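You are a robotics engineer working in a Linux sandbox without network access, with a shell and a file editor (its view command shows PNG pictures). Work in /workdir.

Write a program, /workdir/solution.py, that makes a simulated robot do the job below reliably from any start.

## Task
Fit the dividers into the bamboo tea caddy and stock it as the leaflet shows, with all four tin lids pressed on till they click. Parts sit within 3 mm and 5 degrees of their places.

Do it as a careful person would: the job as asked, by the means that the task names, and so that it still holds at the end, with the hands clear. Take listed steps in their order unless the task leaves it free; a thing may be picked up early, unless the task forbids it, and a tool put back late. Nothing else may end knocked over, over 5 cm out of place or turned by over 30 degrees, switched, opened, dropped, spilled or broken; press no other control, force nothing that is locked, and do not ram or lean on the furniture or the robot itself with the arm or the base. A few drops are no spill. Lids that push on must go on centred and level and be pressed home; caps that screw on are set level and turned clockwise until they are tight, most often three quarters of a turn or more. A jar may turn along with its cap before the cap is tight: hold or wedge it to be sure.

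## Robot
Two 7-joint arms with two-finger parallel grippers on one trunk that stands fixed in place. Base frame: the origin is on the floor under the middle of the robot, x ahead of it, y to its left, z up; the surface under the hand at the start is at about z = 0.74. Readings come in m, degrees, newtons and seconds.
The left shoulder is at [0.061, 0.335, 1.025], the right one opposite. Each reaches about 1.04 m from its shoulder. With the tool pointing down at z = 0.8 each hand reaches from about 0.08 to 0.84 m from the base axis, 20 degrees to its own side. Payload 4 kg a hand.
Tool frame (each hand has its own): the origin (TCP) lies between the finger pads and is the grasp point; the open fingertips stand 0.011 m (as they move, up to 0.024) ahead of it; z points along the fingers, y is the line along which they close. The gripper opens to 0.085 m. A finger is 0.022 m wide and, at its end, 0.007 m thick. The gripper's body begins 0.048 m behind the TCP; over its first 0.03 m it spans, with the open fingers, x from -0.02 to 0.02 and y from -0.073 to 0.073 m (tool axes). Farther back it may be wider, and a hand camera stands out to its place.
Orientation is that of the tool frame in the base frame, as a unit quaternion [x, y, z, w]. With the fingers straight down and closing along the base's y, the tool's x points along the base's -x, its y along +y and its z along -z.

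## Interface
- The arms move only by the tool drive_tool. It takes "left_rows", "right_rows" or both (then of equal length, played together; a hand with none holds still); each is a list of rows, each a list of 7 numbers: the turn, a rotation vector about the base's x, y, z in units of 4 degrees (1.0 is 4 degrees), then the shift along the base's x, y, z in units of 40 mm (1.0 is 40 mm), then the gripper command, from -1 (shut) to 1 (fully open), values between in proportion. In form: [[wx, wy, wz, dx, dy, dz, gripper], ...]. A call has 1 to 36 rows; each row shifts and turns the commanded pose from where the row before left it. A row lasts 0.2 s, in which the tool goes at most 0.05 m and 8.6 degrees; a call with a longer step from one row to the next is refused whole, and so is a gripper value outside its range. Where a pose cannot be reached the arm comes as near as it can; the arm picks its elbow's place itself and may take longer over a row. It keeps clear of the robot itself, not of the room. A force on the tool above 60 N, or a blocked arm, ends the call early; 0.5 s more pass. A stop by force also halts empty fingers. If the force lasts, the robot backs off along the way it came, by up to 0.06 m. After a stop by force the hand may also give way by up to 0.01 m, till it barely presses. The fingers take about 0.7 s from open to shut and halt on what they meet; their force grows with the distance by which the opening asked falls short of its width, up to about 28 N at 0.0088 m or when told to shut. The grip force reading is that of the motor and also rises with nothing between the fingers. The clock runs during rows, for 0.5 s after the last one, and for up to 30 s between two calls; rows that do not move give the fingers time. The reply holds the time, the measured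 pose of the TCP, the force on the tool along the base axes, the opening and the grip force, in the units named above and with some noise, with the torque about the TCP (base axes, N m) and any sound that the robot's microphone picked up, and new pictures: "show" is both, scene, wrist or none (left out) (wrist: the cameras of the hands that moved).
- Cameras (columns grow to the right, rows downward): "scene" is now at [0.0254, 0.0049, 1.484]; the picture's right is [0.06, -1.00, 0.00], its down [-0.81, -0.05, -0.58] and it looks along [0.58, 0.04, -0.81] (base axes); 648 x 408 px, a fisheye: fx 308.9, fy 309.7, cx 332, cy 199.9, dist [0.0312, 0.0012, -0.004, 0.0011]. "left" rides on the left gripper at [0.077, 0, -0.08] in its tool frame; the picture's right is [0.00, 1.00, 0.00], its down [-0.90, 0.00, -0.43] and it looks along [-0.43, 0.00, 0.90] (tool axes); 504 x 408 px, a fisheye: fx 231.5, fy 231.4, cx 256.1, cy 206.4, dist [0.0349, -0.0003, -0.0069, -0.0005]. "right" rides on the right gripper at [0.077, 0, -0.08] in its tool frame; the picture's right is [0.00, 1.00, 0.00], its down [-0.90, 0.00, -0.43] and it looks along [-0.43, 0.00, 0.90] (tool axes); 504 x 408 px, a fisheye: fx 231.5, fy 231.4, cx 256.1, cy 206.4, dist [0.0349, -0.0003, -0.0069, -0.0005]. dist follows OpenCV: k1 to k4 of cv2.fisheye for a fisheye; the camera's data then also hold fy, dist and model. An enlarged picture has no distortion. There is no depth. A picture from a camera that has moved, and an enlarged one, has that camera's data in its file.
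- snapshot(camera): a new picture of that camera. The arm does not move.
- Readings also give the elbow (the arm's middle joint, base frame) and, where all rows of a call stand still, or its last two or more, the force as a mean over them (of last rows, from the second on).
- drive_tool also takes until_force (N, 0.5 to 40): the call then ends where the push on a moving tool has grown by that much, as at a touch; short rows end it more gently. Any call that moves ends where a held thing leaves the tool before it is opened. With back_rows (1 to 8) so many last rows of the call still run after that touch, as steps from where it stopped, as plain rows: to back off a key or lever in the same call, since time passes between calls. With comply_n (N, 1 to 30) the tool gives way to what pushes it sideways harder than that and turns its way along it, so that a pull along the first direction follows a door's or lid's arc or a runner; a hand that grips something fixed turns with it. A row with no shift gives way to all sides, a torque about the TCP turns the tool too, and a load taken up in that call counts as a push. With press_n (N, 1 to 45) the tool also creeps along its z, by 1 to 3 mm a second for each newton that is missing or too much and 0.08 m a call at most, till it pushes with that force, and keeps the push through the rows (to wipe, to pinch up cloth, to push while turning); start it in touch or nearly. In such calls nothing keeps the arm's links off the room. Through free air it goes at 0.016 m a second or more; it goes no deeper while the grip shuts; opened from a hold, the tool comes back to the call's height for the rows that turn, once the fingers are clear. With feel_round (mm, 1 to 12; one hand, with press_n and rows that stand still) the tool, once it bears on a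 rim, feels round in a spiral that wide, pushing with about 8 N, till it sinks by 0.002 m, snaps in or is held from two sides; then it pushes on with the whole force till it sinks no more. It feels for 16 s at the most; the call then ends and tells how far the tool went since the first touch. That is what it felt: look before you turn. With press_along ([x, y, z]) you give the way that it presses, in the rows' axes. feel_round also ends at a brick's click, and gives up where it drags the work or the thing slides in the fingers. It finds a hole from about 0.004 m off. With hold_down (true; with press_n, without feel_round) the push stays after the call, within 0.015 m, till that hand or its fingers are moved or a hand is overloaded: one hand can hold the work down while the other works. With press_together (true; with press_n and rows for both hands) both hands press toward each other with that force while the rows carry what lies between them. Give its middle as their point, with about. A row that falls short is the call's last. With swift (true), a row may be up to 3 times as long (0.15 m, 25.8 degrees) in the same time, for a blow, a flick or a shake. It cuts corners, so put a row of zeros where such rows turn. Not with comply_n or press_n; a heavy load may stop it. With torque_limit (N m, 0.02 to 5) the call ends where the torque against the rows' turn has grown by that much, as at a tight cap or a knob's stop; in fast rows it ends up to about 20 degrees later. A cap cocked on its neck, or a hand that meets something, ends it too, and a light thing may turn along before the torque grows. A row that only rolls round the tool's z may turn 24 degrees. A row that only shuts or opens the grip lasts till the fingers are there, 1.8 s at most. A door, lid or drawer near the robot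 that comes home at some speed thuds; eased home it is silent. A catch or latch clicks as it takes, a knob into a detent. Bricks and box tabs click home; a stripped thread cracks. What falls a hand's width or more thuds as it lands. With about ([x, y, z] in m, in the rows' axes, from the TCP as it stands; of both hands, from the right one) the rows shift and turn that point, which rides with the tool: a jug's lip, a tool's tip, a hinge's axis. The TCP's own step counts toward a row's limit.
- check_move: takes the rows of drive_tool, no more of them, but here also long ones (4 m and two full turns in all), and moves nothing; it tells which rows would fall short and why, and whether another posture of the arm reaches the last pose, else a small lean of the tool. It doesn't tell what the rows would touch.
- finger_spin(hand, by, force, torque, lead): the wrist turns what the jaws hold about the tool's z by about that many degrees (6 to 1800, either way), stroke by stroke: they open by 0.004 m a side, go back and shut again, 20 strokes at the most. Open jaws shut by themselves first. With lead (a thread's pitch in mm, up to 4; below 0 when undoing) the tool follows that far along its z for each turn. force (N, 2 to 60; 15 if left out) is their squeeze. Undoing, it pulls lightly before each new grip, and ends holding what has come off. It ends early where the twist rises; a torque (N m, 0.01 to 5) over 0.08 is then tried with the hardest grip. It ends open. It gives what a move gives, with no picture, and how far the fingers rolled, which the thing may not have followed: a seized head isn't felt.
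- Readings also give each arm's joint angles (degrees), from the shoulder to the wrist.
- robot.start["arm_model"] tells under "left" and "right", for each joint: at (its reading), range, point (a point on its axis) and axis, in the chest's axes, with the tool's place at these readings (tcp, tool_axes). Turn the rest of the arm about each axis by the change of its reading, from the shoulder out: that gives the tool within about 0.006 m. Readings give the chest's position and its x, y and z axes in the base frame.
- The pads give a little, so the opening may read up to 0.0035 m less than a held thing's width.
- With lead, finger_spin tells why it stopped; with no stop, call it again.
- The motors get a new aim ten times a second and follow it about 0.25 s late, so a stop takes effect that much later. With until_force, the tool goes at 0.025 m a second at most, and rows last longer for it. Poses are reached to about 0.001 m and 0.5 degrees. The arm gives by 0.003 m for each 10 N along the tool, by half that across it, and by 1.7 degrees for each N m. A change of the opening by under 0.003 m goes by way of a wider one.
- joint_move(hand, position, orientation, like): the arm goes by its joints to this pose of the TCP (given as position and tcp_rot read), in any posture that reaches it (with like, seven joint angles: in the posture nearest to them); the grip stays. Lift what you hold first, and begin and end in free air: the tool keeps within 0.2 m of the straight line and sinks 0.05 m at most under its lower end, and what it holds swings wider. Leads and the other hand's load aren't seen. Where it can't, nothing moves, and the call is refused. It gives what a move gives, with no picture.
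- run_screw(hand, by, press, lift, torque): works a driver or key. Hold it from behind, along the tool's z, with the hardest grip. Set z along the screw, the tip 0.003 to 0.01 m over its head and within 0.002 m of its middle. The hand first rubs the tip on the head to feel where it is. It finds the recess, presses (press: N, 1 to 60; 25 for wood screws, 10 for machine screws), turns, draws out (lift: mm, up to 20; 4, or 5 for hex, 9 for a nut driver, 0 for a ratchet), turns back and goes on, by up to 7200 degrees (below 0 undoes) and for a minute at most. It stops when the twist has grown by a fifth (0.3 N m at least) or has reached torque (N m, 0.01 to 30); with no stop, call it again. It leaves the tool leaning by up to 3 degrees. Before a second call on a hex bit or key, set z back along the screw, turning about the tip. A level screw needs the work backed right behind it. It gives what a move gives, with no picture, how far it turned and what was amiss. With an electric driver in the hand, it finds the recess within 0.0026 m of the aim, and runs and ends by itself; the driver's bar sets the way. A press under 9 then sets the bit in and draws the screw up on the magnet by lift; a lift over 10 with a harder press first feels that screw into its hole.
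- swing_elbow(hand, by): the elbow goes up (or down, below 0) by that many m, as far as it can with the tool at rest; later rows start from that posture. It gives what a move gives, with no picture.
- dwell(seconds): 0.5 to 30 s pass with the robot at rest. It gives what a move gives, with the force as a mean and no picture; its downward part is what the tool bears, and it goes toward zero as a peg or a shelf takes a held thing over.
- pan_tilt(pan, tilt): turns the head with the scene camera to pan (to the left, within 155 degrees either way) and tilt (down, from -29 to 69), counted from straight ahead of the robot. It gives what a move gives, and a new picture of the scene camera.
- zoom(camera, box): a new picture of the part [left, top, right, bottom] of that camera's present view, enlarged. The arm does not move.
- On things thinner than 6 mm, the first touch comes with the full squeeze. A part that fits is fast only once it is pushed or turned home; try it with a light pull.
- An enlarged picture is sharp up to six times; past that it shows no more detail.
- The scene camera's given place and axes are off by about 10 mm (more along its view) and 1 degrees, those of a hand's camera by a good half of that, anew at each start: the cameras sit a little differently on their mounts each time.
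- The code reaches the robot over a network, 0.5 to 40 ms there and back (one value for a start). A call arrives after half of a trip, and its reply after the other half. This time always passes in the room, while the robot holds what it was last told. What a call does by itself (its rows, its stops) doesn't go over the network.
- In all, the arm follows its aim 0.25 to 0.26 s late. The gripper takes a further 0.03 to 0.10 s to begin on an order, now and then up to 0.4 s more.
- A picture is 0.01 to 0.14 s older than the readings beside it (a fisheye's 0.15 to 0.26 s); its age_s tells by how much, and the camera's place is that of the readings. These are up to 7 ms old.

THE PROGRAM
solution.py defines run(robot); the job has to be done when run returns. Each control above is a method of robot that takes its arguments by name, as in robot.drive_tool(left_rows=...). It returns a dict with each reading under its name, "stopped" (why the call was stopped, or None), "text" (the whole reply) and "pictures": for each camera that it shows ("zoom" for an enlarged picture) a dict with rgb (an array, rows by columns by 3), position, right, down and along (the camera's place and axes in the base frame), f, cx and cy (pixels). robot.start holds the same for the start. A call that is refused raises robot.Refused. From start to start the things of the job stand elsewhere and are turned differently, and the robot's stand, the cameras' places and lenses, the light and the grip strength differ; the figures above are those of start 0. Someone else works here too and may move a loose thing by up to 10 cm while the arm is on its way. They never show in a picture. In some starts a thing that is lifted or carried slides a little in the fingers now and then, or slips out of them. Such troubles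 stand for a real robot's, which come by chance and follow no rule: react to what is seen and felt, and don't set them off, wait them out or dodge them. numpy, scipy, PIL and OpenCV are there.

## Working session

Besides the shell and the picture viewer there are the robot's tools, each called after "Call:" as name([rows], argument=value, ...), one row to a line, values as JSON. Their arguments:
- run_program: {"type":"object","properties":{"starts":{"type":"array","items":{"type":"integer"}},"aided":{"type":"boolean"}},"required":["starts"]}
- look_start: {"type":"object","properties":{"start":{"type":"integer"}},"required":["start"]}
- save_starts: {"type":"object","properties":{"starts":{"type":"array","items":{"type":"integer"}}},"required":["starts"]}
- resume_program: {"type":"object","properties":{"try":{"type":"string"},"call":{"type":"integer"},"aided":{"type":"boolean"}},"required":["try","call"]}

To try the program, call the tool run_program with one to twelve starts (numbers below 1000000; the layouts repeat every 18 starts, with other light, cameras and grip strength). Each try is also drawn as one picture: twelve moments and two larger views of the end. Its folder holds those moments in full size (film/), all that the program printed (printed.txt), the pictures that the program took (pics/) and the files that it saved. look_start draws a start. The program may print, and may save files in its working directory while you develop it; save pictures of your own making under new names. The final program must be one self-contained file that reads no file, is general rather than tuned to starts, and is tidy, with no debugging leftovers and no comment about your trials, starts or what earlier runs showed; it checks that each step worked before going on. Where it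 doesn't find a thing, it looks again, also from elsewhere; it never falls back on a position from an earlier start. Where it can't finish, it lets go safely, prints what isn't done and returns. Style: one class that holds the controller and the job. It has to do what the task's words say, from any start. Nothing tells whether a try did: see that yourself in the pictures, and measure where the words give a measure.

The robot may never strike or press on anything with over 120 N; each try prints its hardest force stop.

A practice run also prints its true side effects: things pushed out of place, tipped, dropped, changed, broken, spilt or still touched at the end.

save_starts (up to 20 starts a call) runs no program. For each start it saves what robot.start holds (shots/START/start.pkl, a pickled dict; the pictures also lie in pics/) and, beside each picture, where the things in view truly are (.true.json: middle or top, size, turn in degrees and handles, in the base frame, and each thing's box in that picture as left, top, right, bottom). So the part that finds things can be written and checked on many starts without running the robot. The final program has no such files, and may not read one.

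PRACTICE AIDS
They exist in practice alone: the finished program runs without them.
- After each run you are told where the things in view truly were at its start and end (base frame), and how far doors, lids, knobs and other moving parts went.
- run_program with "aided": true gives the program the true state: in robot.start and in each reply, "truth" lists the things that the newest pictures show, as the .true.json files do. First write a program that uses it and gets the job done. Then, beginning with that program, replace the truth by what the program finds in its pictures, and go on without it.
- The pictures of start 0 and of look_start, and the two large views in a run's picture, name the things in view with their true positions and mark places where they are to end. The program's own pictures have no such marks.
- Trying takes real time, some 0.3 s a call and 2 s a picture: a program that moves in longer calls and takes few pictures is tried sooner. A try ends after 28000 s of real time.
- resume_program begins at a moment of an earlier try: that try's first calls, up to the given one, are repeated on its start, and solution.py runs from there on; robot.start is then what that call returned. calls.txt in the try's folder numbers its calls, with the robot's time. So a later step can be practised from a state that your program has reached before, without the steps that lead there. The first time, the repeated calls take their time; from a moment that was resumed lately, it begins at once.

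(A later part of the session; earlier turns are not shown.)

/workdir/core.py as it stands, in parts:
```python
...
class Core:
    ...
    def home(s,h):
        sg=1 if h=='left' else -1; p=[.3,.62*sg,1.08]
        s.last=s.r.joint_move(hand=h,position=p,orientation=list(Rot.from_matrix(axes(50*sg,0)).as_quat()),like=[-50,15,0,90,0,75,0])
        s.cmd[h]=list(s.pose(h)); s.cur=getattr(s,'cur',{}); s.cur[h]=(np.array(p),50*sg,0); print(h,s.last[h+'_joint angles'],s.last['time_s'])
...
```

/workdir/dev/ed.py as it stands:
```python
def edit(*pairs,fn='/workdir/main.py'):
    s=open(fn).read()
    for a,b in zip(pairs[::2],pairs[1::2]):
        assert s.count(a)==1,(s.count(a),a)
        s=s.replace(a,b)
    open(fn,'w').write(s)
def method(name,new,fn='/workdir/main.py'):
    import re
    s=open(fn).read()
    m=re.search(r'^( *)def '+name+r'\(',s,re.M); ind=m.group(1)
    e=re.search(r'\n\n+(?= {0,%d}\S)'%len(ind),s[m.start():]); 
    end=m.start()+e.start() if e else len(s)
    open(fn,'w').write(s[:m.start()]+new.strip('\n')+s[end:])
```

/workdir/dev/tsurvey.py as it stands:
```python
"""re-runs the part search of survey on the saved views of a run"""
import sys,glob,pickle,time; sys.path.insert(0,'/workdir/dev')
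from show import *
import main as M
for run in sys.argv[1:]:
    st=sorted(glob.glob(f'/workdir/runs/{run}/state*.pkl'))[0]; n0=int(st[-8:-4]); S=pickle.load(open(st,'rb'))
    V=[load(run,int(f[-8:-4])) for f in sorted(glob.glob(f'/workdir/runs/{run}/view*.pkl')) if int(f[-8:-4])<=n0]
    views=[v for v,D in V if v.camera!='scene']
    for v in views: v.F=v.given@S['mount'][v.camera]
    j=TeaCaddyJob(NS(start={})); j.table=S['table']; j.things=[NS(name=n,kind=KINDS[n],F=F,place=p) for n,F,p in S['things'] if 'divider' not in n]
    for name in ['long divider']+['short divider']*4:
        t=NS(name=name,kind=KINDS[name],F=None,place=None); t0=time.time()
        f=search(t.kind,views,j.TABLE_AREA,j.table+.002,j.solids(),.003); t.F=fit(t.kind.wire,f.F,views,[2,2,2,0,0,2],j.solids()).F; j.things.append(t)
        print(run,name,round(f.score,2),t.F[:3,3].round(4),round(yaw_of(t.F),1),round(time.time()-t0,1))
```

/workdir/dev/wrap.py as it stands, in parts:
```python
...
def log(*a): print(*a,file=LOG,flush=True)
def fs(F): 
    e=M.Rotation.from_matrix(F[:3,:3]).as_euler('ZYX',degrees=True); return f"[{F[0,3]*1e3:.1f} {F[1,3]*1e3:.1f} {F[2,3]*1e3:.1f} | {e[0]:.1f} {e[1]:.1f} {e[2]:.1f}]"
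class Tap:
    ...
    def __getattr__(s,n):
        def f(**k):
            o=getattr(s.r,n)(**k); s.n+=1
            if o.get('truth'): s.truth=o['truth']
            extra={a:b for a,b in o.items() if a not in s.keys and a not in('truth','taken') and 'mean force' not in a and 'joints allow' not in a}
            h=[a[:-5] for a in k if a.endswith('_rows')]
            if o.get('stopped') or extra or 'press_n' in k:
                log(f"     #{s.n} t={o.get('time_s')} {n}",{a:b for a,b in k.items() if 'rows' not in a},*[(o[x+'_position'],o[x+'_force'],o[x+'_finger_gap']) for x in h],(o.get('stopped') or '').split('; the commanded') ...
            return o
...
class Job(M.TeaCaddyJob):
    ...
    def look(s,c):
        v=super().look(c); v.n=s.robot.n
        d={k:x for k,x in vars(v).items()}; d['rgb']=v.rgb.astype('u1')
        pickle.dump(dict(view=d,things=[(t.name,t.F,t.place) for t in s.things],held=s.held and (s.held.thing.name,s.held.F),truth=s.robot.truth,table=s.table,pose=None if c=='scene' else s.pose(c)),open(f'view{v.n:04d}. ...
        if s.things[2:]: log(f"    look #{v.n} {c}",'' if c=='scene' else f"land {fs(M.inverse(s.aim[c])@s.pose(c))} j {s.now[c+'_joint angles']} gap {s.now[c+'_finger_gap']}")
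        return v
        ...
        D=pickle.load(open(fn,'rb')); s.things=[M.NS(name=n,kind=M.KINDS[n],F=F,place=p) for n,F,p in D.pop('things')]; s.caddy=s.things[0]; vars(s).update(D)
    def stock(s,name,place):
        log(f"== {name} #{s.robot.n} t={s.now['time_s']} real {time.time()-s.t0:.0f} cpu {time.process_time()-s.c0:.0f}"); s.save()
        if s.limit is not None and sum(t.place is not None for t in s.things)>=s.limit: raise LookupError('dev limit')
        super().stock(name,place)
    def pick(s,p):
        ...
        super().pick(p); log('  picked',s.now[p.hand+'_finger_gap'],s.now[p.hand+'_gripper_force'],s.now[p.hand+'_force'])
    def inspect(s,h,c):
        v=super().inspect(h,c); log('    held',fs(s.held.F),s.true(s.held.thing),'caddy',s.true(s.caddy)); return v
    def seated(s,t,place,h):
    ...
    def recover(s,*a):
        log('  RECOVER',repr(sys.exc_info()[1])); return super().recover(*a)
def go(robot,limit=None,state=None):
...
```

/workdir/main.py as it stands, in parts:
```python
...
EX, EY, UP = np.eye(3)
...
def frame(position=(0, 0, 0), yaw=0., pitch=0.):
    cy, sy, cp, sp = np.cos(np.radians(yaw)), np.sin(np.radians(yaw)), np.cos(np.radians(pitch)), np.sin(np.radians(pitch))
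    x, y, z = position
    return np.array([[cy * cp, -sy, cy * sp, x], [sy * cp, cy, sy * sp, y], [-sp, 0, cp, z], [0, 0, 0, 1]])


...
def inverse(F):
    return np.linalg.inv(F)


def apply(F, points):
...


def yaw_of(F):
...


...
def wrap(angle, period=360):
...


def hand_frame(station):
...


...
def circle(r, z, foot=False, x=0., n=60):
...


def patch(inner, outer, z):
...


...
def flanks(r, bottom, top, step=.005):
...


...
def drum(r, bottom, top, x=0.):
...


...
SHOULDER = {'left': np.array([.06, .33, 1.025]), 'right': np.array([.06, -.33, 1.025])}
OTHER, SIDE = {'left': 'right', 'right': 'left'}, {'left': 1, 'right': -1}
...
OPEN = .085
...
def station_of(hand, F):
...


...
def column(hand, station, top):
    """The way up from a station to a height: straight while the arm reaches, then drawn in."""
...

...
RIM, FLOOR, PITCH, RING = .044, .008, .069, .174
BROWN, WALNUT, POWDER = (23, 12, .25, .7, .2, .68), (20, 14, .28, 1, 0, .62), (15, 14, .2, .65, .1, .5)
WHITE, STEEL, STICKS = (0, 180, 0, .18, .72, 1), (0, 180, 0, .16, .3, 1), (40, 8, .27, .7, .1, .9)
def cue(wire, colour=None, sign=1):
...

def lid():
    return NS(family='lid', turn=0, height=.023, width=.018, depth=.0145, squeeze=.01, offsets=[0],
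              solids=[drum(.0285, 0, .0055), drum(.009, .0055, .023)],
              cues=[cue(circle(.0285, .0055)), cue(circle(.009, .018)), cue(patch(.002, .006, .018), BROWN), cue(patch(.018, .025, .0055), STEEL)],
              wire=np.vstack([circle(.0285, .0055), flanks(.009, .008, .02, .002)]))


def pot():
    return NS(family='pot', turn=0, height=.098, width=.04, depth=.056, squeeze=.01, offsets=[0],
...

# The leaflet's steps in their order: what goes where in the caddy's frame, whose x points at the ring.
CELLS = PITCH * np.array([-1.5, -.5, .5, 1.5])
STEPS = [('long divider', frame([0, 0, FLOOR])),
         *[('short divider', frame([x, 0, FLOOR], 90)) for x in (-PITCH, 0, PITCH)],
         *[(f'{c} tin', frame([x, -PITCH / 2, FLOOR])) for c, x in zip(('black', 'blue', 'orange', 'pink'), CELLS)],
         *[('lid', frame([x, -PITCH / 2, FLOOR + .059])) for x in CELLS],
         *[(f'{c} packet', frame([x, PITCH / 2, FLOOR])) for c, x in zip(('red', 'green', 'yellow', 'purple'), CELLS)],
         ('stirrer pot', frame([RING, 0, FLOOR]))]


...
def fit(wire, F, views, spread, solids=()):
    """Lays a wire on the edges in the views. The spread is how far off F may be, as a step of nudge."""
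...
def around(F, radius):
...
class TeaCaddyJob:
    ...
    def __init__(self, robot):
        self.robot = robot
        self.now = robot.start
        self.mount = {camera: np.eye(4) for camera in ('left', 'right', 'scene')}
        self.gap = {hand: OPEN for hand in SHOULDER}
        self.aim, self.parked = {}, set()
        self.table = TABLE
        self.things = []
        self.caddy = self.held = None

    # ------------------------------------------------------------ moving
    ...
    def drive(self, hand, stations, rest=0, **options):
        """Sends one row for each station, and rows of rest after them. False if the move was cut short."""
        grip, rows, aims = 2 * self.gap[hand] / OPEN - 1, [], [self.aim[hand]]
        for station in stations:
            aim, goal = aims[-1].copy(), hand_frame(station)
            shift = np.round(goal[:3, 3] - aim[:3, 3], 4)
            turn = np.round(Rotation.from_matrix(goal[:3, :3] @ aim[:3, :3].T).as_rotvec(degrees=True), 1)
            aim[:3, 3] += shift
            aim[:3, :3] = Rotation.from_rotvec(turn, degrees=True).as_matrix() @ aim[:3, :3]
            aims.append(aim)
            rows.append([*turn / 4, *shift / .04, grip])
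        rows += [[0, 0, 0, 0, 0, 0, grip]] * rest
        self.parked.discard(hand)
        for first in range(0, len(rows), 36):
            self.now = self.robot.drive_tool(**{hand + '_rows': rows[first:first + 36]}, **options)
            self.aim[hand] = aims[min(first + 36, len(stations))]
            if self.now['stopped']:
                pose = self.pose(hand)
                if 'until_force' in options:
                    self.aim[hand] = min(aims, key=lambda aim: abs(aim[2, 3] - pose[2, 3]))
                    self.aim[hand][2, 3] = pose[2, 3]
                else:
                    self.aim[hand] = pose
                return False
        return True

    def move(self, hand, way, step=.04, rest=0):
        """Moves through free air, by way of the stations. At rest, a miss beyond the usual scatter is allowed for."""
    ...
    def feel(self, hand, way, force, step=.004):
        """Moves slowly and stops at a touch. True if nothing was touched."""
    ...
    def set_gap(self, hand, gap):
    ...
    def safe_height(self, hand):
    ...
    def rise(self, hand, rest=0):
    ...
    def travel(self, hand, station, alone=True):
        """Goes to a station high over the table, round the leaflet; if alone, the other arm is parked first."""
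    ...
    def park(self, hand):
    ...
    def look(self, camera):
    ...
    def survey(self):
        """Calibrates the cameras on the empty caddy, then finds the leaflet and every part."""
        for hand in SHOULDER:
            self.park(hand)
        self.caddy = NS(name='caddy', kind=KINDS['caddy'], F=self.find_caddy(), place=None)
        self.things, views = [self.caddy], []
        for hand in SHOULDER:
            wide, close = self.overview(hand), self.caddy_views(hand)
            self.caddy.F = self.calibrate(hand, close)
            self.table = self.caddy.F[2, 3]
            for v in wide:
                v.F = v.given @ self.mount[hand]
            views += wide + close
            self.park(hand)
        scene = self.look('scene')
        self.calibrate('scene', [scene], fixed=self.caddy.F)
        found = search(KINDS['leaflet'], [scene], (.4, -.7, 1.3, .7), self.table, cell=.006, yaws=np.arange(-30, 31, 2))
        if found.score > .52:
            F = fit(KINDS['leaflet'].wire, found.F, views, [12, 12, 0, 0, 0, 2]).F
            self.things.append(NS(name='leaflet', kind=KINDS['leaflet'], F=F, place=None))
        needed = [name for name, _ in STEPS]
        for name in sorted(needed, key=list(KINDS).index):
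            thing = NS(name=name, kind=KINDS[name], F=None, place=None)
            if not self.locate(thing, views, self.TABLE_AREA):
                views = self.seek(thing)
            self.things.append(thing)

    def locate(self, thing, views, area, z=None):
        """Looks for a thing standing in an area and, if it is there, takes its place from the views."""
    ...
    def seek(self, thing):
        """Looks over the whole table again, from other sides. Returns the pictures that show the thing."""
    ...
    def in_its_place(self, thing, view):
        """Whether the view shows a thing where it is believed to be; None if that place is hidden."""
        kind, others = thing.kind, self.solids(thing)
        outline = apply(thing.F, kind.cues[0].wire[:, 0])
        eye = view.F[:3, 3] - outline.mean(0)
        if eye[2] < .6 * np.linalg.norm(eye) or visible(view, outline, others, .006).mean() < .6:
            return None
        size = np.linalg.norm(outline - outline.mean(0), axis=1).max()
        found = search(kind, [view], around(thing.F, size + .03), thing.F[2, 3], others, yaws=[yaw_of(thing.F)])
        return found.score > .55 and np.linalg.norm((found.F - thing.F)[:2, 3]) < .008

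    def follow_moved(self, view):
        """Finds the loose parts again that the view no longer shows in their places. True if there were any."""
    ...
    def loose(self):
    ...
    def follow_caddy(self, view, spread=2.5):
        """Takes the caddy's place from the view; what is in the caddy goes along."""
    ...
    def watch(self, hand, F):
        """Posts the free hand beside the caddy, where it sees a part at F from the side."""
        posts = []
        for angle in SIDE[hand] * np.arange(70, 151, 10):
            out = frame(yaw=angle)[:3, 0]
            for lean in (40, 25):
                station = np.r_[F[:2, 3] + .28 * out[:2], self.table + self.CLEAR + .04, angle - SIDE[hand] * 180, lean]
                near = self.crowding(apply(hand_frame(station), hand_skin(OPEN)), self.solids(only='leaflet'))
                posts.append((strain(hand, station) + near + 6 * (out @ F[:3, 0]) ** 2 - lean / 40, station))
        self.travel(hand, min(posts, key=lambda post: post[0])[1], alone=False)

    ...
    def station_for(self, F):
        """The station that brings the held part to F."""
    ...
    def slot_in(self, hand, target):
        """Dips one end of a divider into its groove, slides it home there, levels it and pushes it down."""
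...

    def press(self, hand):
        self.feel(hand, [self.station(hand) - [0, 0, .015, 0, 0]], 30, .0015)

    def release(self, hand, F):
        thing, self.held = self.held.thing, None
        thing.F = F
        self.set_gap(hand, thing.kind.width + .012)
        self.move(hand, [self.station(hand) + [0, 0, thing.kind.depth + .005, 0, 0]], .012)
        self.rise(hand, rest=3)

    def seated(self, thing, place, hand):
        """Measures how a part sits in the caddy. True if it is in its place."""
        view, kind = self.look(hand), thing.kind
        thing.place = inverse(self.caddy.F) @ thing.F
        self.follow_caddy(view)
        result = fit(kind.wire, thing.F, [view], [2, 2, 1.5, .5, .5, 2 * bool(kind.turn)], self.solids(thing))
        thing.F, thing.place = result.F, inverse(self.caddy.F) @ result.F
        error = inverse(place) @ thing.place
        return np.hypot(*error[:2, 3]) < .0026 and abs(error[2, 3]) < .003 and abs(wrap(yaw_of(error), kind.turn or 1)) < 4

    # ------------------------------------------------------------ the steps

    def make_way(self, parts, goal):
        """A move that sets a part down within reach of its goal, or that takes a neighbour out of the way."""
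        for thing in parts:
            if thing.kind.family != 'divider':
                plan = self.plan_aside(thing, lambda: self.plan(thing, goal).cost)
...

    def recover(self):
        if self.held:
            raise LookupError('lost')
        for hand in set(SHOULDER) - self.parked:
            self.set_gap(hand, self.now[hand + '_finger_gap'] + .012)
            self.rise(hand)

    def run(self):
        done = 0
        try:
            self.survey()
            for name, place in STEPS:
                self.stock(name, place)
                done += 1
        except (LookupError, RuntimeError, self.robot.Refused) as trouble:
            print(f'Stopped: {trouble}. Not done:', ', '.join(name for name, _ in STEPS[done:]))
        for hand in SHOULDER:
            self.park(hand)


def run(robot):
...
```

```bash
cd /workdir && cp tmp/main_before_norm.py main.py && cat > tmp/e.py <<'EOF'
import sys; sys.path.insert(0,'dev')
from ed import *
method('lid','''
def lid():
    top = circle(.0285, .0075)
    return NS(family='lid', turn=0, height=.023, width=.018, depth=.0125, squeeze=.01, offsets=[0],
              solids=[drum(.0285, 0, .0075), drum(.009, .0075, .023)],
              cues=[cue(top), cue(circle(.009, .02)), cue(patch(.002, .006, .02), BROWN), cue(patch(.018, .025, .0075), STEEL)],
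              wire=np.vstack([top, flanks(.009, .01, .021, .002)]))
''')
edit("""# The leaflet's steps in their order: what goes where in the caddy's frame, whose x points at the ring.
CELLS = PITCH * np.array([-1.5, -.5, .5, 1.5])
STEPS = [('long divider', frame([0, 0, FLOOR])),
         *[('short divider', frame([x, 0, FLOOR], 90)) for x in (-PITCH, 0, PITCH)],
         *[(f'{c} tin', frame([x, -PITCH / 2, FLOOR])) for c, x in zip(('black', 'blue', 'orange', 'pink'), CELLS)],
         *[('lid', frame([x, -PITCH / 2, FLOOR + .059])) for x in CELLS],
         *[(f'{c} packet', frame([x, PITCH / 2, FLOOR])) for c, x in zip(('red', 'green', 'yellow', 'purple'), CELLS)],
         ('stirrer pot', frame([RING, 0, FLOOR]))]
""","""# The leaflet's steps in their order: the part, what takes it, and where. The caddy's x points at its ring.
CELLS = PITCH * np.array([-1.5, -.5, .5, 1.5])
TINS = [f'{colour} tin' for colour in ('black', 'blue', 'orange', 'pink')]
PACKETS = [f'{colour} packet' for colour in ('red', 'green', 'yellow', 'purple')]
STEPS = [('long divider', 'caddy', frame([0, 0, FLOOR])),
         *[('short divider', 'caddy', frame([x, 0, FLOOR], 90)) for x in (-PITCH, 0, PITCH)],
         *[(name, 'caddy', frame([x, -PITCH / 2, FLOOR])) for name, x in zip(TINS, CELLS)],
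         *[('lid', name, frame([0, 0, .0565])) for name in TINS],
         *[(name, 'caddy', frame([x, PITCH / 2, FLOOR])) for name, x in zip(PACKETS, CELLS)],
         ('stirrer pot', 'caddy', frame([RING, 0, FLOOR]))]
""",
"needed = [name for name, _ in STEPS]","needed = [step[0] for step in STEPS]",
"return found.score > .55 and np.linalg.norm((found.F - thing.F)[:2, 3]) < .008","return bool(found.score > .55 and np.linalg.norm((found.F - thing.F)[:2, 3]) < .008)",
"for lean in (40, 25):","for lean in (55, 40, 25):","- lean / 40, station","- lean / 30, station",
"        self.caddy = self.held = None\n","        self.caddy = self.held = self.lost = None\n",
"""            self.aim[hand] = aims[min(first + 36, len(stations))]
            if self.now['stopped']:
                pose = self.pose(hand)
                if 'until_force' in options:
                    self.aim[hand] = min(aims, key=lambda aim: abs(aim[2, 3] - pose[2, 3]))
                    self.aim[hand][2, 3] = pose[2, 3]
                else:
                    self.aim[hand] = pose
                return False
        return True
""","""            self.aim[hand], pose, stop = aims[min(first + 36, len(stations))], self.pose(hand), self.now['stopped']
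            if stop and 'now the measured one' in stop:
                self.aim[hand] = pose
            elif stop:
                self.aim[hand] = min(aims, key=lambda aim: abs(aim[2, 3] - pose[2, 3]))
                self.aim[hand][2, 3] = pose[2, 3]
            self.check_grip()
            if stop:
                return False
        return True

    def check_grip(self):
        held = self.held
        if held and self.now[held.hand + '_finger_gap'] < held.least_gap:
            held.thing.F = self.pose(held.hand) @ held.F
            self.lost, self.held = held, None
            raise RuntimeError(f'the {held.thing.name} slipped out of the fingers')
""")
method('inspect','''
    def inspect(self, base):
        """Measures how the held part sits in the fingers and, in the same pictures, where its base is."""
        held, caddy, thing = self.held, self.caddy, self.held.thing
        own, side, pose = self.look(held.hand), self.look(OTHER[held.hand]), self.pose(held.hand)
        side.fingers += own.fingers
        thing.F = pose @ held.F
        if base:
            self.follow_caddy(own)
            side.F = caddy.F @ inverse(fit(caddy.kind.wire, caddy.F, [side], [1.5, 1.5, .7, .1, .1, .5], self.solids(caddy)).F) @ side.F
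        if base and base is not caddy:
            base.F = fit(base.kind.wire, base.F, [own, side], [.7, .7, 0, 0, 0, 0], self.solids(base)).F
            base.place = inverse(caddy.F) @ base.F
        fits = [fit(thing.kind.wire, thing.F, [own, side], [reach, .4, reach, .3, reach, .4 * bool(thing.kind.turn)]) for reach in (2, 8)]
        thing.F = max(fits, key=lambda f: f.quality).F
        held.F = inverse(pose) @ thing.F
''')
method('pick','''
    def aim_at(self, plan, view):
        """Measures the thing of a plan anew. Returns the station for its grip and how well the thing showed."""
        thing, kind = plan.thing, plan.thing.kind
        result = fit(kind.wire, thing.F, [view], [2, 2, 1, 0, 0, 1.5 * bool(kind.turn)], self.solids(thing))
        thing.F = result.F
        turns = plan.pick.turn + np.arange(0, 360, kind.turn or 360)
        stations = [station_of(plan.hand, thing.F @ frame(yaw=turn) @ plan.grasp) for turn in turns]
        return min(stations, key=lambda s: abs(s[3] - plan.pick.station[3])), result.quality

    def pick(self, plan):
        thing, hand, kind = plan.thing, plan.hand, plan.thing.kind
        self.gap[hand] = kind.width + plan.room
        self.travel(hand, column(hand, plan.pick.station, self.safe_height(hand))[-1])
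        view = self.look(hand)
        if self.follow_moved(view):
            raise RuntimeError('something has been moved')
        if self.in_its_place(thing, view) is False:
            self.seek(thing)
            raise RuntimeError(f'the {thing.name} was not in its place')
        station, from_far = self.aim_at(plan, view)
        over, F = np.array([0, 0, kind.depth + .008, 0, 0]), thing.F
        self.move(hand, column(hand, station + over, self.safe_height(hand))[::-1], .02, rest=3)
        station, from_near = self.aim_at(plan, self.look(hand))
        if from_near < .45 * from_far:
            thing.F = F
            raise RuntimeError(f'the {thing.name} is no longer under the hand')
        if not self.feel(hand, [station + .8 * over, station], 6) and self.pose(hand)[2, 3] > station[2] + .004:
            raise RuntimeError(f'the fingers met something beside the {thing.name}')
        self.set_gap(hand, kind.width - kind.squeeze)
        least = max(kind.width - .0045, .002)
        if not least < self.now[hand + '_finger_gap'] < kind.width + .004:
            raise RuntimeError(f'the fingers missed the {thing.name}')
        thing.place = None
        grip = inverse(self.pose(hand)) @ hand_frame(station) @ inverse(plan.grasp)
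        grip = frame([grip[0, 3], 0, grip[2, 3]], pitch=np.degrees(np.arcsin(grip[0, 2])))
        self.held = NS(thing=thing, hand=hand, F=grip, least_gap=least, origin=hand_frame(station) @ inverse(plan.grasp),
                       skin=apply(inverse(plan.grasp), np.vstack([skin(s, .01) for s in kind.solids])))
        self.move(hand, [station + [0, 0, .015, 0, 0]], .008)
        self.rise(hand)
''')
method('put','''
    def put(self, base, place):
        """Sets the held part down at a place in the frame of its base, or, with no base, on the table."""
        thing, hand = self.held.thing, self.held.hand
        fitting = thing.kind.family if base else None

        def target(height=0.):
            return (base.F @ place if base else place) @ frame(height * UP)

        self.travel(hand, column(hand, self.station_for(target()), self.safe_height(hand))[-1])
        self.watch(OTHER[hand], target())
        self.inspect(base)
        entry = .02 if fitting in (None, 'lid') else self.RISE
        self.move(hand, column(hand, self.station_for(target(entry)), self.safe_height(hand))[::-1], .02, rest=3)
        for _ in range(4):
            self.inspect(base)
            self.move(hand, [self.station_for(target(entry - .004))], .004)
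            if fitting == 'divider':
                self.slot_in(hand, target())
            elif self.feel(hand, [self.station_for(target(.01))], 5):
                self.feel(hand, [self.station_for(target(-.008))], 4, .0015)
            left = (self.pose(hand) @ self.held.F - target())[2, 3]
            if left < (.004 if fitting in ('divider', 'lid') else .012) and (fitting != 'lid' or self.press(hand)):
                return self.release(hand, target())
            self.move(hand, [self.station(hand) + [0, 0, .01, 0, 0], self.station_for(target(entry))], .01, rest=3)
        raise RuntimeError(f'the {thing.name} does not go in')
''')
method('press','''
    def press(self, hand):
        """Presses a lid home. True if it was heard to click."""
        for force in (22, 20):
            self.feel(hand, [self.station(hand) - [0, 0, .015, 0, 0]], force, .0015)
            if any(sound in self.now.get('heard', '') for sound in ('snap', 'click')):
                return True
        return False
''')
method('seated','''
    def seated(self, thing, place, hand):
        """Measures how a part sits in the caddy. True if it is in its place there."""
        view, kind = self.look(hand), thing.kind
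        thing.place = inverse(self.caddy.F) @ thing.F
        self.follow_caddy(view)
        if kind.family == 'lid':
            return True
        result = fit(kind.wire, thing.F, [view], [2, 2, 1.5, .5, .5, 2 * bool(kind.turn)], self.solids(thing))
        found = inverse(self.caddy.F) @ result.F
        error = inverse(place) @ found
        down = abs(error[2, 3]) < .0035
        thing.place = frame([*found[:2, 3], place[2, 3]], yaw_of(found)) if down else found
        thing.F = self.caddy.F @ thing.place
        return down and np.hypot(*error[:2, 3]) < .0024 and abs(wrap(yaw_of(error), kind.turn or 1)) < 3.5
''')
method('stock','''
    def stock(self, name, base, place):
        """Brings one part to its place in the frame of its base."""
        parts = [t for t in self.loose() if t.name == name]
        for _ in range(10):
            try:
                self.recover()
                plan = min((self.plan(thing, base.F @ place) for thing in parts), key=lambda p: p.cost)
                if plan.cost == np.inf:
                    plan = self.make_way(parts, base.F @ place)
                    if plan.cost == np.inf:
                        raise LookupError(f'there is no way to bring the {name}')
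                    self.pick(plan)
                    self.put(None, plan.goal @ frame(yaw=plan.put.turn))
                    continue
                self.pick(plan)
                self.put(base, place @ frame(yaw=plan.put.turn))
                parts = [plan.thing]
                if self.seated(plan.thing, place, plan.hand):
                    return
            except RuntimeError as trouble:
                print(f'{name}: {trouble}')
        raise LookupError(f'the {name} could not be put in its place')
''')
method('recover','''
    def recover(self):
        """Clears up after a step that failed: a part still held goes back, and one that slipped out is found again."""
        if self.held:
            self.put(None, self.held.origin)
        for hand in set(SHOULDER) - self.parked:
            if self.station(hand)[2] < self.safe_height(hand) - .005:
                self.set_gap(hand, max(self.gap[hand], min(self.now[hand + '_finger_gap'] + .012, self.gap[hand] + .022)))
                self.rise(hand, rest=3)
        if self.lost:
            thing, hand = self.lost.thing, self.lost.hand
            self.set_gap(hand, OPEN)
            if not self.locate(thing, [self.look(hand)], around(thing.F, .15 + thing.kind.solids[0].half[0])):
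                self.seek(thing)
            self.lost = None
''')
method('run','''
    def run(self):
        done = 0
        try:
            self.survey()
            for name, base, place in STEPS:
                self.stock(name, next(t for t in self.things if t.name == base), place)
                done += 1
        except (LookupError, RuntimeError, self.robot.Refused) as trouble:
            print(f'Stopped: {trouble}. Not done:', ', '.join(step[0] for step in STEPS[done:]))
        for hand in SHOULDER:
            self.park(hand)
''')
edit("""    def stock(s,name,place):
""","""    def stock(s,name,base,place):
""","super().stock(name,place)","super().stock(name,base,place)",
"""    def inspect(s,h,c):
        v=super().inspect(h,c);""","""    def inspect(s,c):
        v=super().inspect(c);""",
"""log('  RECOVER',repr(sys.exc_info()[1])); return super().recover(*a)""","""return super().recover(*a)""",
"def fs(F): ","M.print=lambda *a:(log('  !!',*a),print(*a))\ndef fs(F): ",
"""and 'joints allow' not in a}""","""and 'joints allow' not in a and not a.startswith('stopped')}""",
"""'' if c=='scene' else f"land {fs(M.inverse(s.aim[c])@s.pose(c))} j {s.now[c+'_joint angles']} gap {s.now[c+'_finger_gap']}")""","""'' if c=='scene' else f"land {fs(M.inverse(s.aim[c])@s.pose(c))}")""",
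fn='/workdir/dev/wrap.py')
EOF
python tmp/e.py; grep -n "def run" -A3 main.py; ls runs/014_start5/state*
```

```text
1056:    def run(self):
1057-        done = 0
1058-        try:
1059-            self.survey()
--
1069:def run(robot):
1070-    TeaCaddyJob(robot).run()
runs/014_start5/state0000.pkl
runs/014_start5/state0022.pkl
runs/014_start5/state0044.pkl
runs/014_start5/state0066.pkl
runs/014_start5/state0088.pkl
runs/014_start5/state0111.pkl
runs/014_start5/state0134.pkl
runs/014_start5/state0157.pkl
```

```bash
cd /workdir && cat > solution.py <<'EOF'
import sys; sys.path.insert(0,'/workdir/dev')
import wrap
def run(robot): wrap.go(robot)
EOF
cat > dev/sum.sh <<'EOF'
#!/bin/bash
# sum.sh RUN_startS : short log
grep -v "^      fit\|look #\|TRUE-err.*caddy TRUE\|^   [a-z]* \|^calib\|^      search\|picked" /workdir/runs/$1/dev.txt | grep -v "until_force': [48]}.*touch *$" | cut -c1-${2:-190}
EOF
chmod +x dev/sum.sh; python -c "import main"
```

```text
(no output)
```

Call:
run_program(starts=[1,7,13], aided=true)

```text
start 1: the program ran to its end; ended at 1277 s after 679 calls; force stops 0; side effects: none; picture: runs/015_start1/film.png
truly, at the start (base frame, m): bamboo tea caddy middle [0.677, 0.02, 0.762], turned -96.0 degrees; long divider middle [0.597, 0.448, 0.766], turned 1.0 degrees; short divider middle [0.598, 0.41, 0.766], turned -89.0 degrees; short divider middle [0.599, 0.372, 0.766], turned -89.0 degrees; short divider middle [0.6, 0.334, 0.766], turned -89.0 degrees; black coffee tin middle [0.593, -0.298, 0.775], turned 158.0 degrees; blue sugar tin middle [0.688, -0.318, 0.775], turned -165.0 degrees; orange cocoa tin middle [0.491, -0.392, 0.775], turned -79.0 degrees; pink whitener tin middle [0.727, -0.527, 0.771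], turned 160.0 degrees; red tea packet middle [0.518, 0.009, 0.797], turned 0.0 degrees; green tea packet middle [0.87, -0.429, 0.797], turned -79.0 degrees; yellow tea packet middle [0.686, 0.277, 0.801], turned -130.0 degrees; purple tea packet middle [0.72, -0.23, 0.801], turned -90.0 degrees; stirrer pot middle [0.812, 0.316, 0.789], turned -87.0 degrees; tin lid middle [0.499, -0.544, 0.752], turned 18.0 degrees; tin lid middle [0.484, -0.279, 0.756], turned 103.0 degrees
truly, at the end (base frame, m): bamboo tea caddy middle [0.68, 0.022, 0.762], turned -96.0 degrees; long divider middle [0.684, 0.051, 0.77], turned -96.0 degrees; short divider middle [0.691, 0.119, 0.77], turned -96.0 degrees; short divider middle [0.684, 0.05, 0.77], turned -96.0 degrees; short divider middle [0.677, -0.018, 0.77], turned -96.0 degrees; black coffee tin middle [0.661, 0.157, 0.779], turned -149.0 degrees; blue sugar tin middle [0.654, 0.088, 0.779], turned -124.0 degrees; orange cocoa tin middle [0.647, 0.019, 0.779], turned 5.0 degrees; pink whitener tin middle [0.639, -0.049, 0.779], turned -132.0 degrees; red tea packet middle [0.73, 0.151, 0.805], turned -7.0 degrees; green tea packet middle [0.721, 0.082, 0.805], turned -6.0 degrees; yellow tea packet middle [0.713, 0.011, 0.805], turned 172.0 degrees; purple tea packet middle [0.717, -0.086, 0.812], turned -10.0 degrees; stirrer pot middle [0.812, 0.316, 0.789], turned -87.0 degrees; tin lid middle [0.647, 0.019, 0.816], turned 72.0 degrees; tin lid middle [0.639, -0.049, 0.816], turned 126.0 degrees
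purple packet: the purple packet does not go in
purple packet: the purple packet does not go in
purple packet: the purple packet does not go in
purple packet: the right hand fell short
purple packet: the right hand fell short
purple packet: the purple packet does not go in
purple packet: the purple packet does not go in
Stopped: the purple packet is not to be seen standing anywhere. Not done: purple packet, stirrer pot

start 7: the program ran to its end; ended at 1055 s after 530 calls; force stops 0; side effects: none; picture: runs/015_start7/film.png
truly, at the start (base frame, m): bamboo tea caddy middle [0.593, 0.052, 0.762], turned -91.0 degrees; long divider middle [0.575, 0.488, 0.766], turned 0.0 degrees; short divider middle [0.575, 0.45, 0.766], turned -90.0 degrees; short divider middle [0.575, 0.412, 0.766], turned -90.0 degrees; short divider middle [0.575, 0.374, 0.766], turned -90.0 degrees; black coffee tin middle [0.461, -0.216, 0.775], turned -94.0 degrees; blue sugar tin middle [0.695, -0.178, 0.775], turned 86.0 degrees; orange cocoa tin middle [0.564, -0.23, 0.775], turned -23.0 degrees; pink whitener tin middle [0.682, -0.46, 0.771], turned -1.0 degrees; red tea packet middle [0.635, -0.333, 0.801], turned -4.0 degrees; green tea packet middle [0.842, -0.333, 0.797], turned 19.0 degrees; yellow tea packet middle [0.522, 0.603, 0.797], turned -157.0 degrees; purple tea packet middle [0.838, -0.215, 0.797], turned -110.0 degrees; stirrer pot middle [0.43, 0.188, 0.789], turned -174.0 degrees; tin lid middle [0.56, -0.446, 0.752], turned 17.0 degrees; tin lid middle [0.414, -0.092, 0.752], turned 97.0 degrees
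truly, at the end (base frame, m): bamboo tea caddy middle [0.593, 0.052, 0.762], turned -91.0 degrees; long divider middle [0.594, 0.081, 0.77], turned -91.0 degrees; short divider middle [0.595, 0.15, 0.77], turned -91.0 degrees; short divider middle [0.593, 0.012, 0.77], turned -91.0 degrees; short divider middle [0.594, 0.081, 0.77], turned -91.0 degrees; black coffee tin middle [0.562, 0.185, 0.779], turned -80.0 degrees; blue sugar tin middle [0.56, 0.117, 0.779], turned 145.0 degrees; orange cocoa tin middle [0.56, 0.049, 0.779], turned 50.0 degrees; pink whitener tin middle [0.557, -0.021, 0.779], turned 57.0 degrees; red tea packet middle [0.632, 0.183, 0.805], turned -1.0 degrees; green tea packet middle [0.628, 0.115, 0.805], turned 88.0 degrees; yellow tea packet middle [0.628, 0.044, 0.805], turned 88.0 degrees; purple tea packet middle [0.626, -0.02, 0.805], turned -1.0 degrees; stirrer pot middle [0.59, -0.092, 0.797], turned -162.0 degrees; tin lid middle [0.557, -0.021, 0.816], turned 62.0 degrees; tin lid middle [0.56, 0.117, 0.816], turned 126.0 degrees
purple packet: the caddy is not where it was

start 13: the program ran to its end; ended at 1541 s after 779 calls; force stops 0; side effects: none; picture: runs/015_start13/film.png
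truly, at the start (base frame, m): bamboo tea caddy middle [0.568, 0.004, 0.762], turned -92.0 degrees; long divider middle [0.553, 0.463, 0.766], turned 0.0 degrees; short divider middle [0.553, 0.425, 0.766], turned -90.0 degrees; short divider middle [0.553, 0.387, 0.766], turned -90.0 degrees; short divider middle [0.553, 0.349, 0.766], turned -90.0 degrees; black coffee tin middle [0.523, -0.365, 0.775], turned -139.0 degrees; blue sugar tin middle [0.386, -0.031, 0.771], turned 69.0 degrees; orange cocoa tin middle [0.529, -0.27, 0.775], turned 21.0 degrees; pink whitener tin middle [0.721, -0.517, 0.771], turned 147.0 degrees; red tea packet middle [0.63, -0.32, 0.801], turned -90.0 degrees; green tea packet middle [0.863, -0.274, 0.797], turned 21.0 degrees; yellow tea packet middle [0.671, 0.282, 0.801], turned -90.0 degrees; purple tea packet middle [0.43, -0.315, 0.801], turned 91.0 degrees; stirrer pot middle [0.412, 0.186, 0.789], turned -93.0 degrees; tin lid middle [0.5, -0.531, 0.752], turned 31.0 degrees; tin lid middle [0.408, -0.237, 0.755], turned -90.0 degrees
truly, at the end (base frame, m): bamboo tea caddy middle [0.569, 0.004, 0.762], turned -91.0 degrees; long divider middle [0.57, 0.032, 0.77], turned -91.0 degrees; short divider middle [0.57, 0.032, 0.77], turned -91.0 degrees; short divider middle [0.569, -0.037, 0.77], turned -91.0 degrees; short divider middle [0.572, 0.101, 0.77], turned -91.0 degrees; black coffee tin middle [0.54, 0.138, 0.779], turned -127.0 degrees; blue sugar tin middle [0.536, 0.068, 0.779], turned 98.0 degrees; orange cocoa tin middle [0.534, -0.002, 0.779], turned 91.0 degrees; pink whitener tin middle [0.532, -0.071, 0.779], turned -139.0 degrees; red tea packet middle [0.609, 0.139, 0.805], turned -91.0 degrees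; green tea packet middle [0.604, 0.067, 0.805], turned 89.0 degrees; yellow tea packet middle [0.602, -0.003, 0.805], turned 179.0 degrees; purple tea packet middle [0.6, -0.071, 0.805], turned 178.0 degrees; stirrer pot middle [0.338, 0.134, 0.76], turned -53.0 degrees; tin lid middle [0.534, -0.002, 0.816], turned 89.0 degrees; tin lid middle [0.532, -0.071, 0.816], turned -16.0 degrees
orange tin: the orange tin is no longer under the hand
orange tin: something has been moved
green packet: the green packet does not go in
stirrer pot: the stirrer pot does not go in
stirrer pot: the caddy is not where it was
stirrer pot: the caddy is not where it was
stirrer pot: the caddy is not where it was
stirrer pot: the caddy is not where it was
stirrer pot: the stirrer pot slipped out of the fingers
stirrer pot: the caddy is not where it was
stirrer pot: the caddy is not where it was
stirrer pot: the stirrer pot slipped out of the fingers
Stopped: the stirrer pot is not to be seen standing anywhere. Not done: stirrer pot
```

```bash
cd /workdir; for s in 1 7 13; do echo "#### $s"; grep -n "^==\|END" runs/015_start$s/dev.txt | tail -1; done; awk '/^== red packet/{p=1} p' runs/015_start1/dev.txt | cut -c1-170 | head -90
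```

```text
#### 1
746:END t=1277.0 real 1578 cpu 106
#### 7
594:END t=1054.6 real 1192 cpu 97
#### 13
835:END t=1540.9 real 1687 cpu 114
== red packet #337 t=689.0 real 764 cpu 97
  pick red packet left cost 0.3 room 0.02 from [ 0.515  0.01   0.848 -0.281 10.   ] (0.0) to [ 0.725  0.148  0.856 -6.503 10.   ] (0.0)
    look #341 left land [-0.6 1.0 0.8 | -0.1 -0.1 0.2]
      fit red packet q=0.78 n=141 d=[0.0 -1.0 -1.6 | -0.2 0.0 0.0]
    look #343 left land [-0.9 0.5 1.0 | -0.5 -0.1 0.1]
      fit red packet q=0.77 n=141 d=[-0.0 -0.0 0.1 | 0.2 0.0 0.0]
  picked 0.0548 20.0 [-0.1, 0.4, -0.5]
    look #350 left land [-1.0 -0.4 1.0 | -0.2 -0.2 0.4]
    look #351 right land [-0.0 -0.3 -0.3 | 0.1 -0.2 -0.4]
      fit caddy q=0.90 n=187 d=[0.9 0.2 0.0 | 0.0 -0.0 0.0]
      fit caddy q=0.79 n=206 d=[-1.0 0.2 0.5 | 0.0 0.0 0.0]
      fit red packet q=0.60 n=181 d=[0.4 -0.2 -0.5 | 0.1 -0.5 0.2]
      fit red packet q=0.60 n=181 d=[0.4 -0.2 -0.5 | 0.1 -0.5 0.2]
    held [-15.2 -0.2 -108.6 | 0.1 9.5 0.2] TRUE-err [-0.8 -0.3 -2.4] yaw 0.5 tilt 0 caddy TRUE-err [-0.2 -0.2 -0.9] yaw -0.5 tilt 0
    look #353 left land [0.9 -0.7 0.8 | -0.1 -0.2 0.3]
    look #354 right land [0.1 -0.4 -0.3 | 0.1 -0.2 -0.4]
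      fit caddy q=0.86 n=174 d=[0.0 -0.2 0.3 | -0.1 -0.0 0.0]
      fit caddy q=0.79 n=157 d=[-1.0 0.4 0.0 | 0.2 -0.0 -0.0]
      fit red packet q=0.54 n=225 d=[-0.9 -0.0 1.2 | 0.1 0.9 -0.1]
      fit red packet q=0.54 n=225 d=[-0.9 -0.1 1.2 | 0.1 1.0 -0.1]
    held [-15.9 -0.3 -107.3 | 0.2 10.5 0.1] TRUE-err [-1.1 -0.3 -1.3] yaw 0.5 tilt 0 caddy TRUE-err [-0.5 -0.2 -0.7] yaw -0.6 tilt 0
     #357 t=731.3 drive_tool {'until_force': 4} ([0.7229, 0.1482, 0.8555], [0.1, 0.2, -0.3], 0.0548) stopped in row 11 (left hand): touch 
    look #361 left land [0.2 -0.2 1.0 | -0.3 -0.2 0.0]
      fit caddy q=0.88 n=174 d=[-0.1 0.3 -0.1 | 0.1 0.0 -0.0]
      fit red packet q=0.70 n=111 d=[0.9 0.9 -2.1 | -0.9 -0.4 -0.1]
  seated True [-0.9 0.9 0.0 | 89.1 0.0 0.0] TRUE-err [ 0.1 -0.2 -0.3] yaw -0.4 tilt 0
== green packet #361 t=736.0 real 816 cpu 97
  pick green packet right cost 2.9 room 0.02 from [ 0.864 -0.43   0.85  11.454 30.   ] (0.1) to [ 0.719  0.073  0.857 83.479 30.   ] (0.6)
    look #365 right land [1.0 1.0 -0.0 | 0.2 -0.4 -0.5]
      fit green packet q=0.85 n=76 d=[0.1 0.9 -1.4 | -0.8 0.0 0.0]
    look #367 right land [-0.2 -0.0 -0.1 | 0.3 -0.3 -0.3]
      fit green packet q=0.87 n=76 d=[0.1 0.0 -0.2 | -0.0 0.0 0.0]
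  picked 0.0553 19.7 [0.5, -0.7, -0.9]
    look #374 right land [-0.0 0.8 0.8 | 0.0 -0.4 -0.5]
    look #375 left land [0.9 0.1 -0.7 | -0.2 0.0 -0.2]
      fit caddy q=0.78 n=89 d=[-1.4 -0.6 0.2 | -0.1 -0.0 -0.0]
      fit caddy q=0.87 n=253 d=[1.6 -0.0 -0.2 | 0.1 0.0 0.0]
      fit green packet q=0.65 n=117 d=[-0.2 -0.3 -0.3 | 0.0 0.2 0.1]
      fit green packet q=0.66 n=108 d=[-0.4 -0.3 -0.5 | 0.0 0.3 -0.0]
    held [-50.8 -0.3 -97.5 | 0.0 30.6 -0.0] TRUE-err [ 0.7 -0.8 -2.8] yaw 0.3 tilt 0 caddy TRUE-err [-0.7  1.3 -0.6] yaw -0.7 tilt 0
    look #377 right land [-0.1 -0.4 0.1 | 0.1 -0.2 -0.4]
    look #378 left land [0.9 0.1 -0.7 | -0.2 0.0 -0.2]
      fit caddy q=0.69 n=42 d=[0.3 0.2 -0.1 | 0.2 -0.0 0.0]
      fit caddy q=0.87 n=217 d=[1.3 -0.2 -0.1 | -0.0 0.0 0.0]
      fit green packet q=0.60 n=159 d=[0.8 -0.1 0.3 | -0.0 -0.4 0.1]
      fit green packet q=0.60 n=159 d=[0.9 -0.1 0.4 | -0.0 -0.5 0.1]
    held [-49.9 -0.4 -97.7 | -0.0 30.2 0.0] TRUE-err [ 0.9 -0.8 -1.6] yaw 0.2 tilt 0 caddy TRUE-err [-0.4  1.  -0.7] yaw -0.5 tilt 0
     #381 t=778.1 drive_tool {'until_force': 4} ([0.7178, 0.0738, 0.8554], [-0.9, 0.1, 0.4], 0.0553) stopped in row 11 (right hand): touch 
    look #385 right land [0.1 0.3 -0.9 | -0.0 -0.1 -0.4]
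      fit caddy q=0.71 n=58 d=[0.1 -0.0 -0.1 | -0.0 -0.0 0.0]
      fit green packet q=0.78 n=76 d=[0.2 0.3 -2.1 | 0.0 0.1 -0.1]
  seated True [-0.2 -0.3 0.0 | -180.0 0.0 0.0] TRUE-err [-0.4 -0.1 -0.2] yaw 0.6 tilt 0
== yellow packet #385 t=782.9 real 870 cpu 97
  pick yellow packet left cost 2.0 room 0.02 from [  0.683   0.28    0.853 -39.768  20.   ] (0.0) to [  0.712   0.015   0.857 -96.479  20.   ] (1.0)
    look #388 left land [-0.7 1.0 -0.1 | -0.1 -0.1 -0.2]
      fit yellow packet q=0.72 n=141 d=[-0.8 0.9 -2.6 | -0.3 0.0 0.0]
    look #390 left land [0.2 -0.1 0.4 | 0.1 -0.1 -0.1]
      fit yellow packet q=0.70 n=141 d=[-0.2 0.2 -0.4 | 0.1 0.0 0.0]
  picked 0.0552 19.9 [-0.1, -0.3, -0.7]
    look #397 left land [0.6 -0.6 -0.5 | -0.1 0.2 -0.2]
    look #398 right land [-0.4 0.3 -0.5 | -0.2 0.0 -0.1]
      fit caddy q=0.90 n=122 d=[0.8 0.8 -0.1 | -0.1 0.0 0.0]
      fit caddy q=0.76 n=214 d=[-0.0 -0.0 0.4 | 0.1 0.0 0.0]
      fit yellow packet q=0.52 n=132 d=[-1.6 0.0 -7.3 | -0.1 0.5 0.2]
      fit yellow packet q=0.68 n=125 d=[-1.2 0.1 -16.2 | -0.3 -0.2 0.1]
    held [-41.7 0.1 -118.7 | -0.3 19.9 0.0] TRUE-err [-0.8  1.  -3.2] yaw 0.1 tilt 0 caddy TRUE-err [ 0.2  0.1 -0.8] yaw -0.6 tilt 0
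    look #400 left land [1.0 0.6 0.5 | -0.3 0.0 -0.3]
    look #401 right land [-0.4 0.3 -0.5 | -0.2 0.0 -0.1]
      fit caddy q=0.83 n=107 d=[0.2 -0.1 -0.1 | 0.1 0.0 0.0]
      fit caddy q=0.79 n=197 d=[-0.4 0.0 0.5 | -0.0 0.0 0.0]
      fit yellow packet q=0.63 n=176 d=[0.7 -0.2 -0.3 | -0.0 -0.1 0.2]
      fit yellow packet q=0.63 n=176 d=[0.7 -0.2 -0.3 | -0.0 -0.1 0.2]
    held [-41.2 -0.1 -119.2 | -0.3 19.8 0.2] TRUE-err [-0.1  0.7 -3.7] yaw 0.1 tilt 0 caddy TRUE-err [ 0.1 -0.2 -1. ] yaw -0.5 tilt 0
     #404 t=821.0 drive_tool {'until_force': 4} ([0.7126, 0.0108, 0.8704], [-0.9, -0.7, 0.5], 0.0552) stopped in row 12 (left hand): touch 
    look #408 left land [0.8 0.6 0.3 | -0.5 0.1 -0.3]
      fit caddy q=0.84 n=104 d=[-0.4 -0.3 -0.3 | -0.0 0.0 0.0]
      fit yellow packet q=0.88 n=111 d=[0.6 0.6 -2.0 | -0.3 -0.2 0.1]
  seated True [0.6 0.6 0.0 | -0.3 0.0 0.0] TRUE-err [-0.1  0.7 -0.7] yaw 0.2 tilt 0
== purple packet #408 t=825.5 real 920 cpu 98
  pick purple packet right cost 0.7 room 0.02 from [ 0.717 -0.23   0.852 -0.339 10.   ] (0.0) to [ 0.703 -0.06   0.855 83.521 10.   ] (0.5)
    look #412 right land [-0.3 0.4 0.8 | -0.3 -0.1 -0.2]
      fit purple packet q=0.70 n=141 d=[-0.6 1.0 -1.8 | -0.1 0.0 0.0]
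    look #414 right land [-0.2 0.5 -0.7 | -0.2 -0.1 -0.2]
      fit purple packet q=0.74 n=141 d=[-0.3 0.1 -0.0 | 0.0 0.0 0.0]
  picked 0.055 19.1 [-0.1, 0.1, -1.0]
    look #421 right land [-0.2 0.1 -0.7 | -0.3 0.0 -0.1]
    look #422 left land [-0.5 -0.5 -0.3 | 0.2 0.4 -0.1]
      fit caddy q=0.66 n=63 d=[-1.0 -0.1 0.0 | -0.0 -0.0 0.0]
      fit caddy q=0.90 n=171 d=[1.6 -0.2 0.1 | -0.1 0.0 0.0]
      fit purple packet q=0.72 n=124 d=[0.7 0.1 -0.1 | -0.1 -0.4 -0.1]
```

```bash
cd /workdir && awk '/^== purple packet/{p=1} p' runs/015_start1/dev.txt | cut -c1-170 | sed -n 13,42p; python dev/show.py 015_start1 421,422,424,425 1
```

```text
      fit purple packet q=0.72 n=124 d=[0.7 0.1 -0.1 | -0.1 -0.4 -0.1]
    held [-15.2 0.1 -107.3 | -0.1 9.7 -0.1] TRUE-err [-0.8 -0.9 -2.9] yaw 0.1 tilt 0 caddy TRUE-err [-0.1  1.3 -1.2] yaw -0.5 tilt 0
    look #424 right land [1.0 -0.0 -0.7 | -0.1 -0.2 -0.1]
    look #425 left land [-0.5 -0.6 -0.2 | 0.2 0.4 -0.1]
      fit caddy q=0.42 n=17 d=[0.2 4.1 -0.2 | 0.2 0.0 -0.0]
      fit caddy q=0.90 n=161 d=[1.6 -4.2 0.1 | -0.2 0.0 0.0]
      fit purple packet q=0.66 n=171 d=[-0.5 0.2 0.4 | 0.1 0.3 0.0]
      fit purple packet q=0.66 n=171 d=[-0.5 0.2 0.4 | 0.1 0.3 0.0]
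    held [-15.6 0.2 -106.8 | 0.0 10.1 -0.1] TRUE-err [-0.1 -1.1 -2.8] yaw -0.6 tilt 0 caddy TRUE-err [ 4.   0.6 -1.4] yaw -0.3 tilt 0
     #428 t=866.8 drive_tool {'until_force': 4} ([0.7079, -0.0613, 0.8539], [-0.4, -0.1, -0.2], 0.055) stopped in row 11 (right hand): touch 
    look #432 right land [0.3 1.0 0.2 | -0.2 0.1 -0.1]
      fit caddy q=0.47 n=19 d=[0.7 5.8 -0.2 | -0.0 -0.0 -0.0]
      fit purple packet q=0.78 n=98 d=[0.6 5.3 -0.9 | 0.0 0.2 -0.3]
  seated False [-0.6 -5.3 0.0 | -180.0 0.0 0.0] TRUE-err [ 0.5 -0.9 -1.1] yaw -0.4 tilt 0
  pick purple packet right cost 1.3 room 0.02 from [ 0.708 -0.062  0.856 83.631 20.   ] (0.2) to [ 0.713 -0.063  0.856 83.625 20.   ] (0.2)
    look #435 right land [0.5 0.6 0.2 | -0.2 -0.1 0.1]
      fit purple packet q=0.73 n=107 d=[0.5 0.7 -0.7 | -0.1 0.0 0.0]
    look #437 right land [-0.7 0.9 -0.1 | -0.1 -0.1 0.1]
      fit purple packet q=0.77 n=106 d=[0.0 0.1 0.2 | 0.2 0.0 0.0]
  picked 0.0548 20.2 [0.0, 0.3, -0.5]
    look #444 right land [-0.3 0.2 0.0 | -0.2 0.0 -0.1]
    look #445 left land [-0.2 -0.9 -0.3 | 0.2 0.5 -0.1]
      fit caddy q=0.39 n=85 d=[-0.4 -5.1 0.1 | -0.1 0.0 0.0]
      fit caddy q=0.91 n=201 d=[1.3 -4.5 0.3 | -0.0 0.0 0.0]
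      fit purple packet q=0.67 n=123 d=[-0.5 0.1 -0.6 | 0.1 -0.0 -0.0]
      fit purple packet q=0.67 n=123 d=[-0.5 0.1 -0.6 | 0.1 -0.0 -0.0]
    held [-34.3 0.1 -103.7 | 0.1 20.1 0.0] TRUE-err [ 0.1 -0.9 -3. ] yaw -0.5 tilt 0 caddy TRUE-err [ 4.6  0.2 -1.5] yaw -0.5 tilt 0
    look #447 right land [-0.2 0.8 -0.7 | 0.0 0.0 -0.0]
    look #448 left land [-0.2 -0.9 -0.3 | 0.2 0.5 -0.1]
      fit caddy q=0.41 n=20 d=[0.7 4.8 -0.1 | 0.0 -0.0 -0.0]
```

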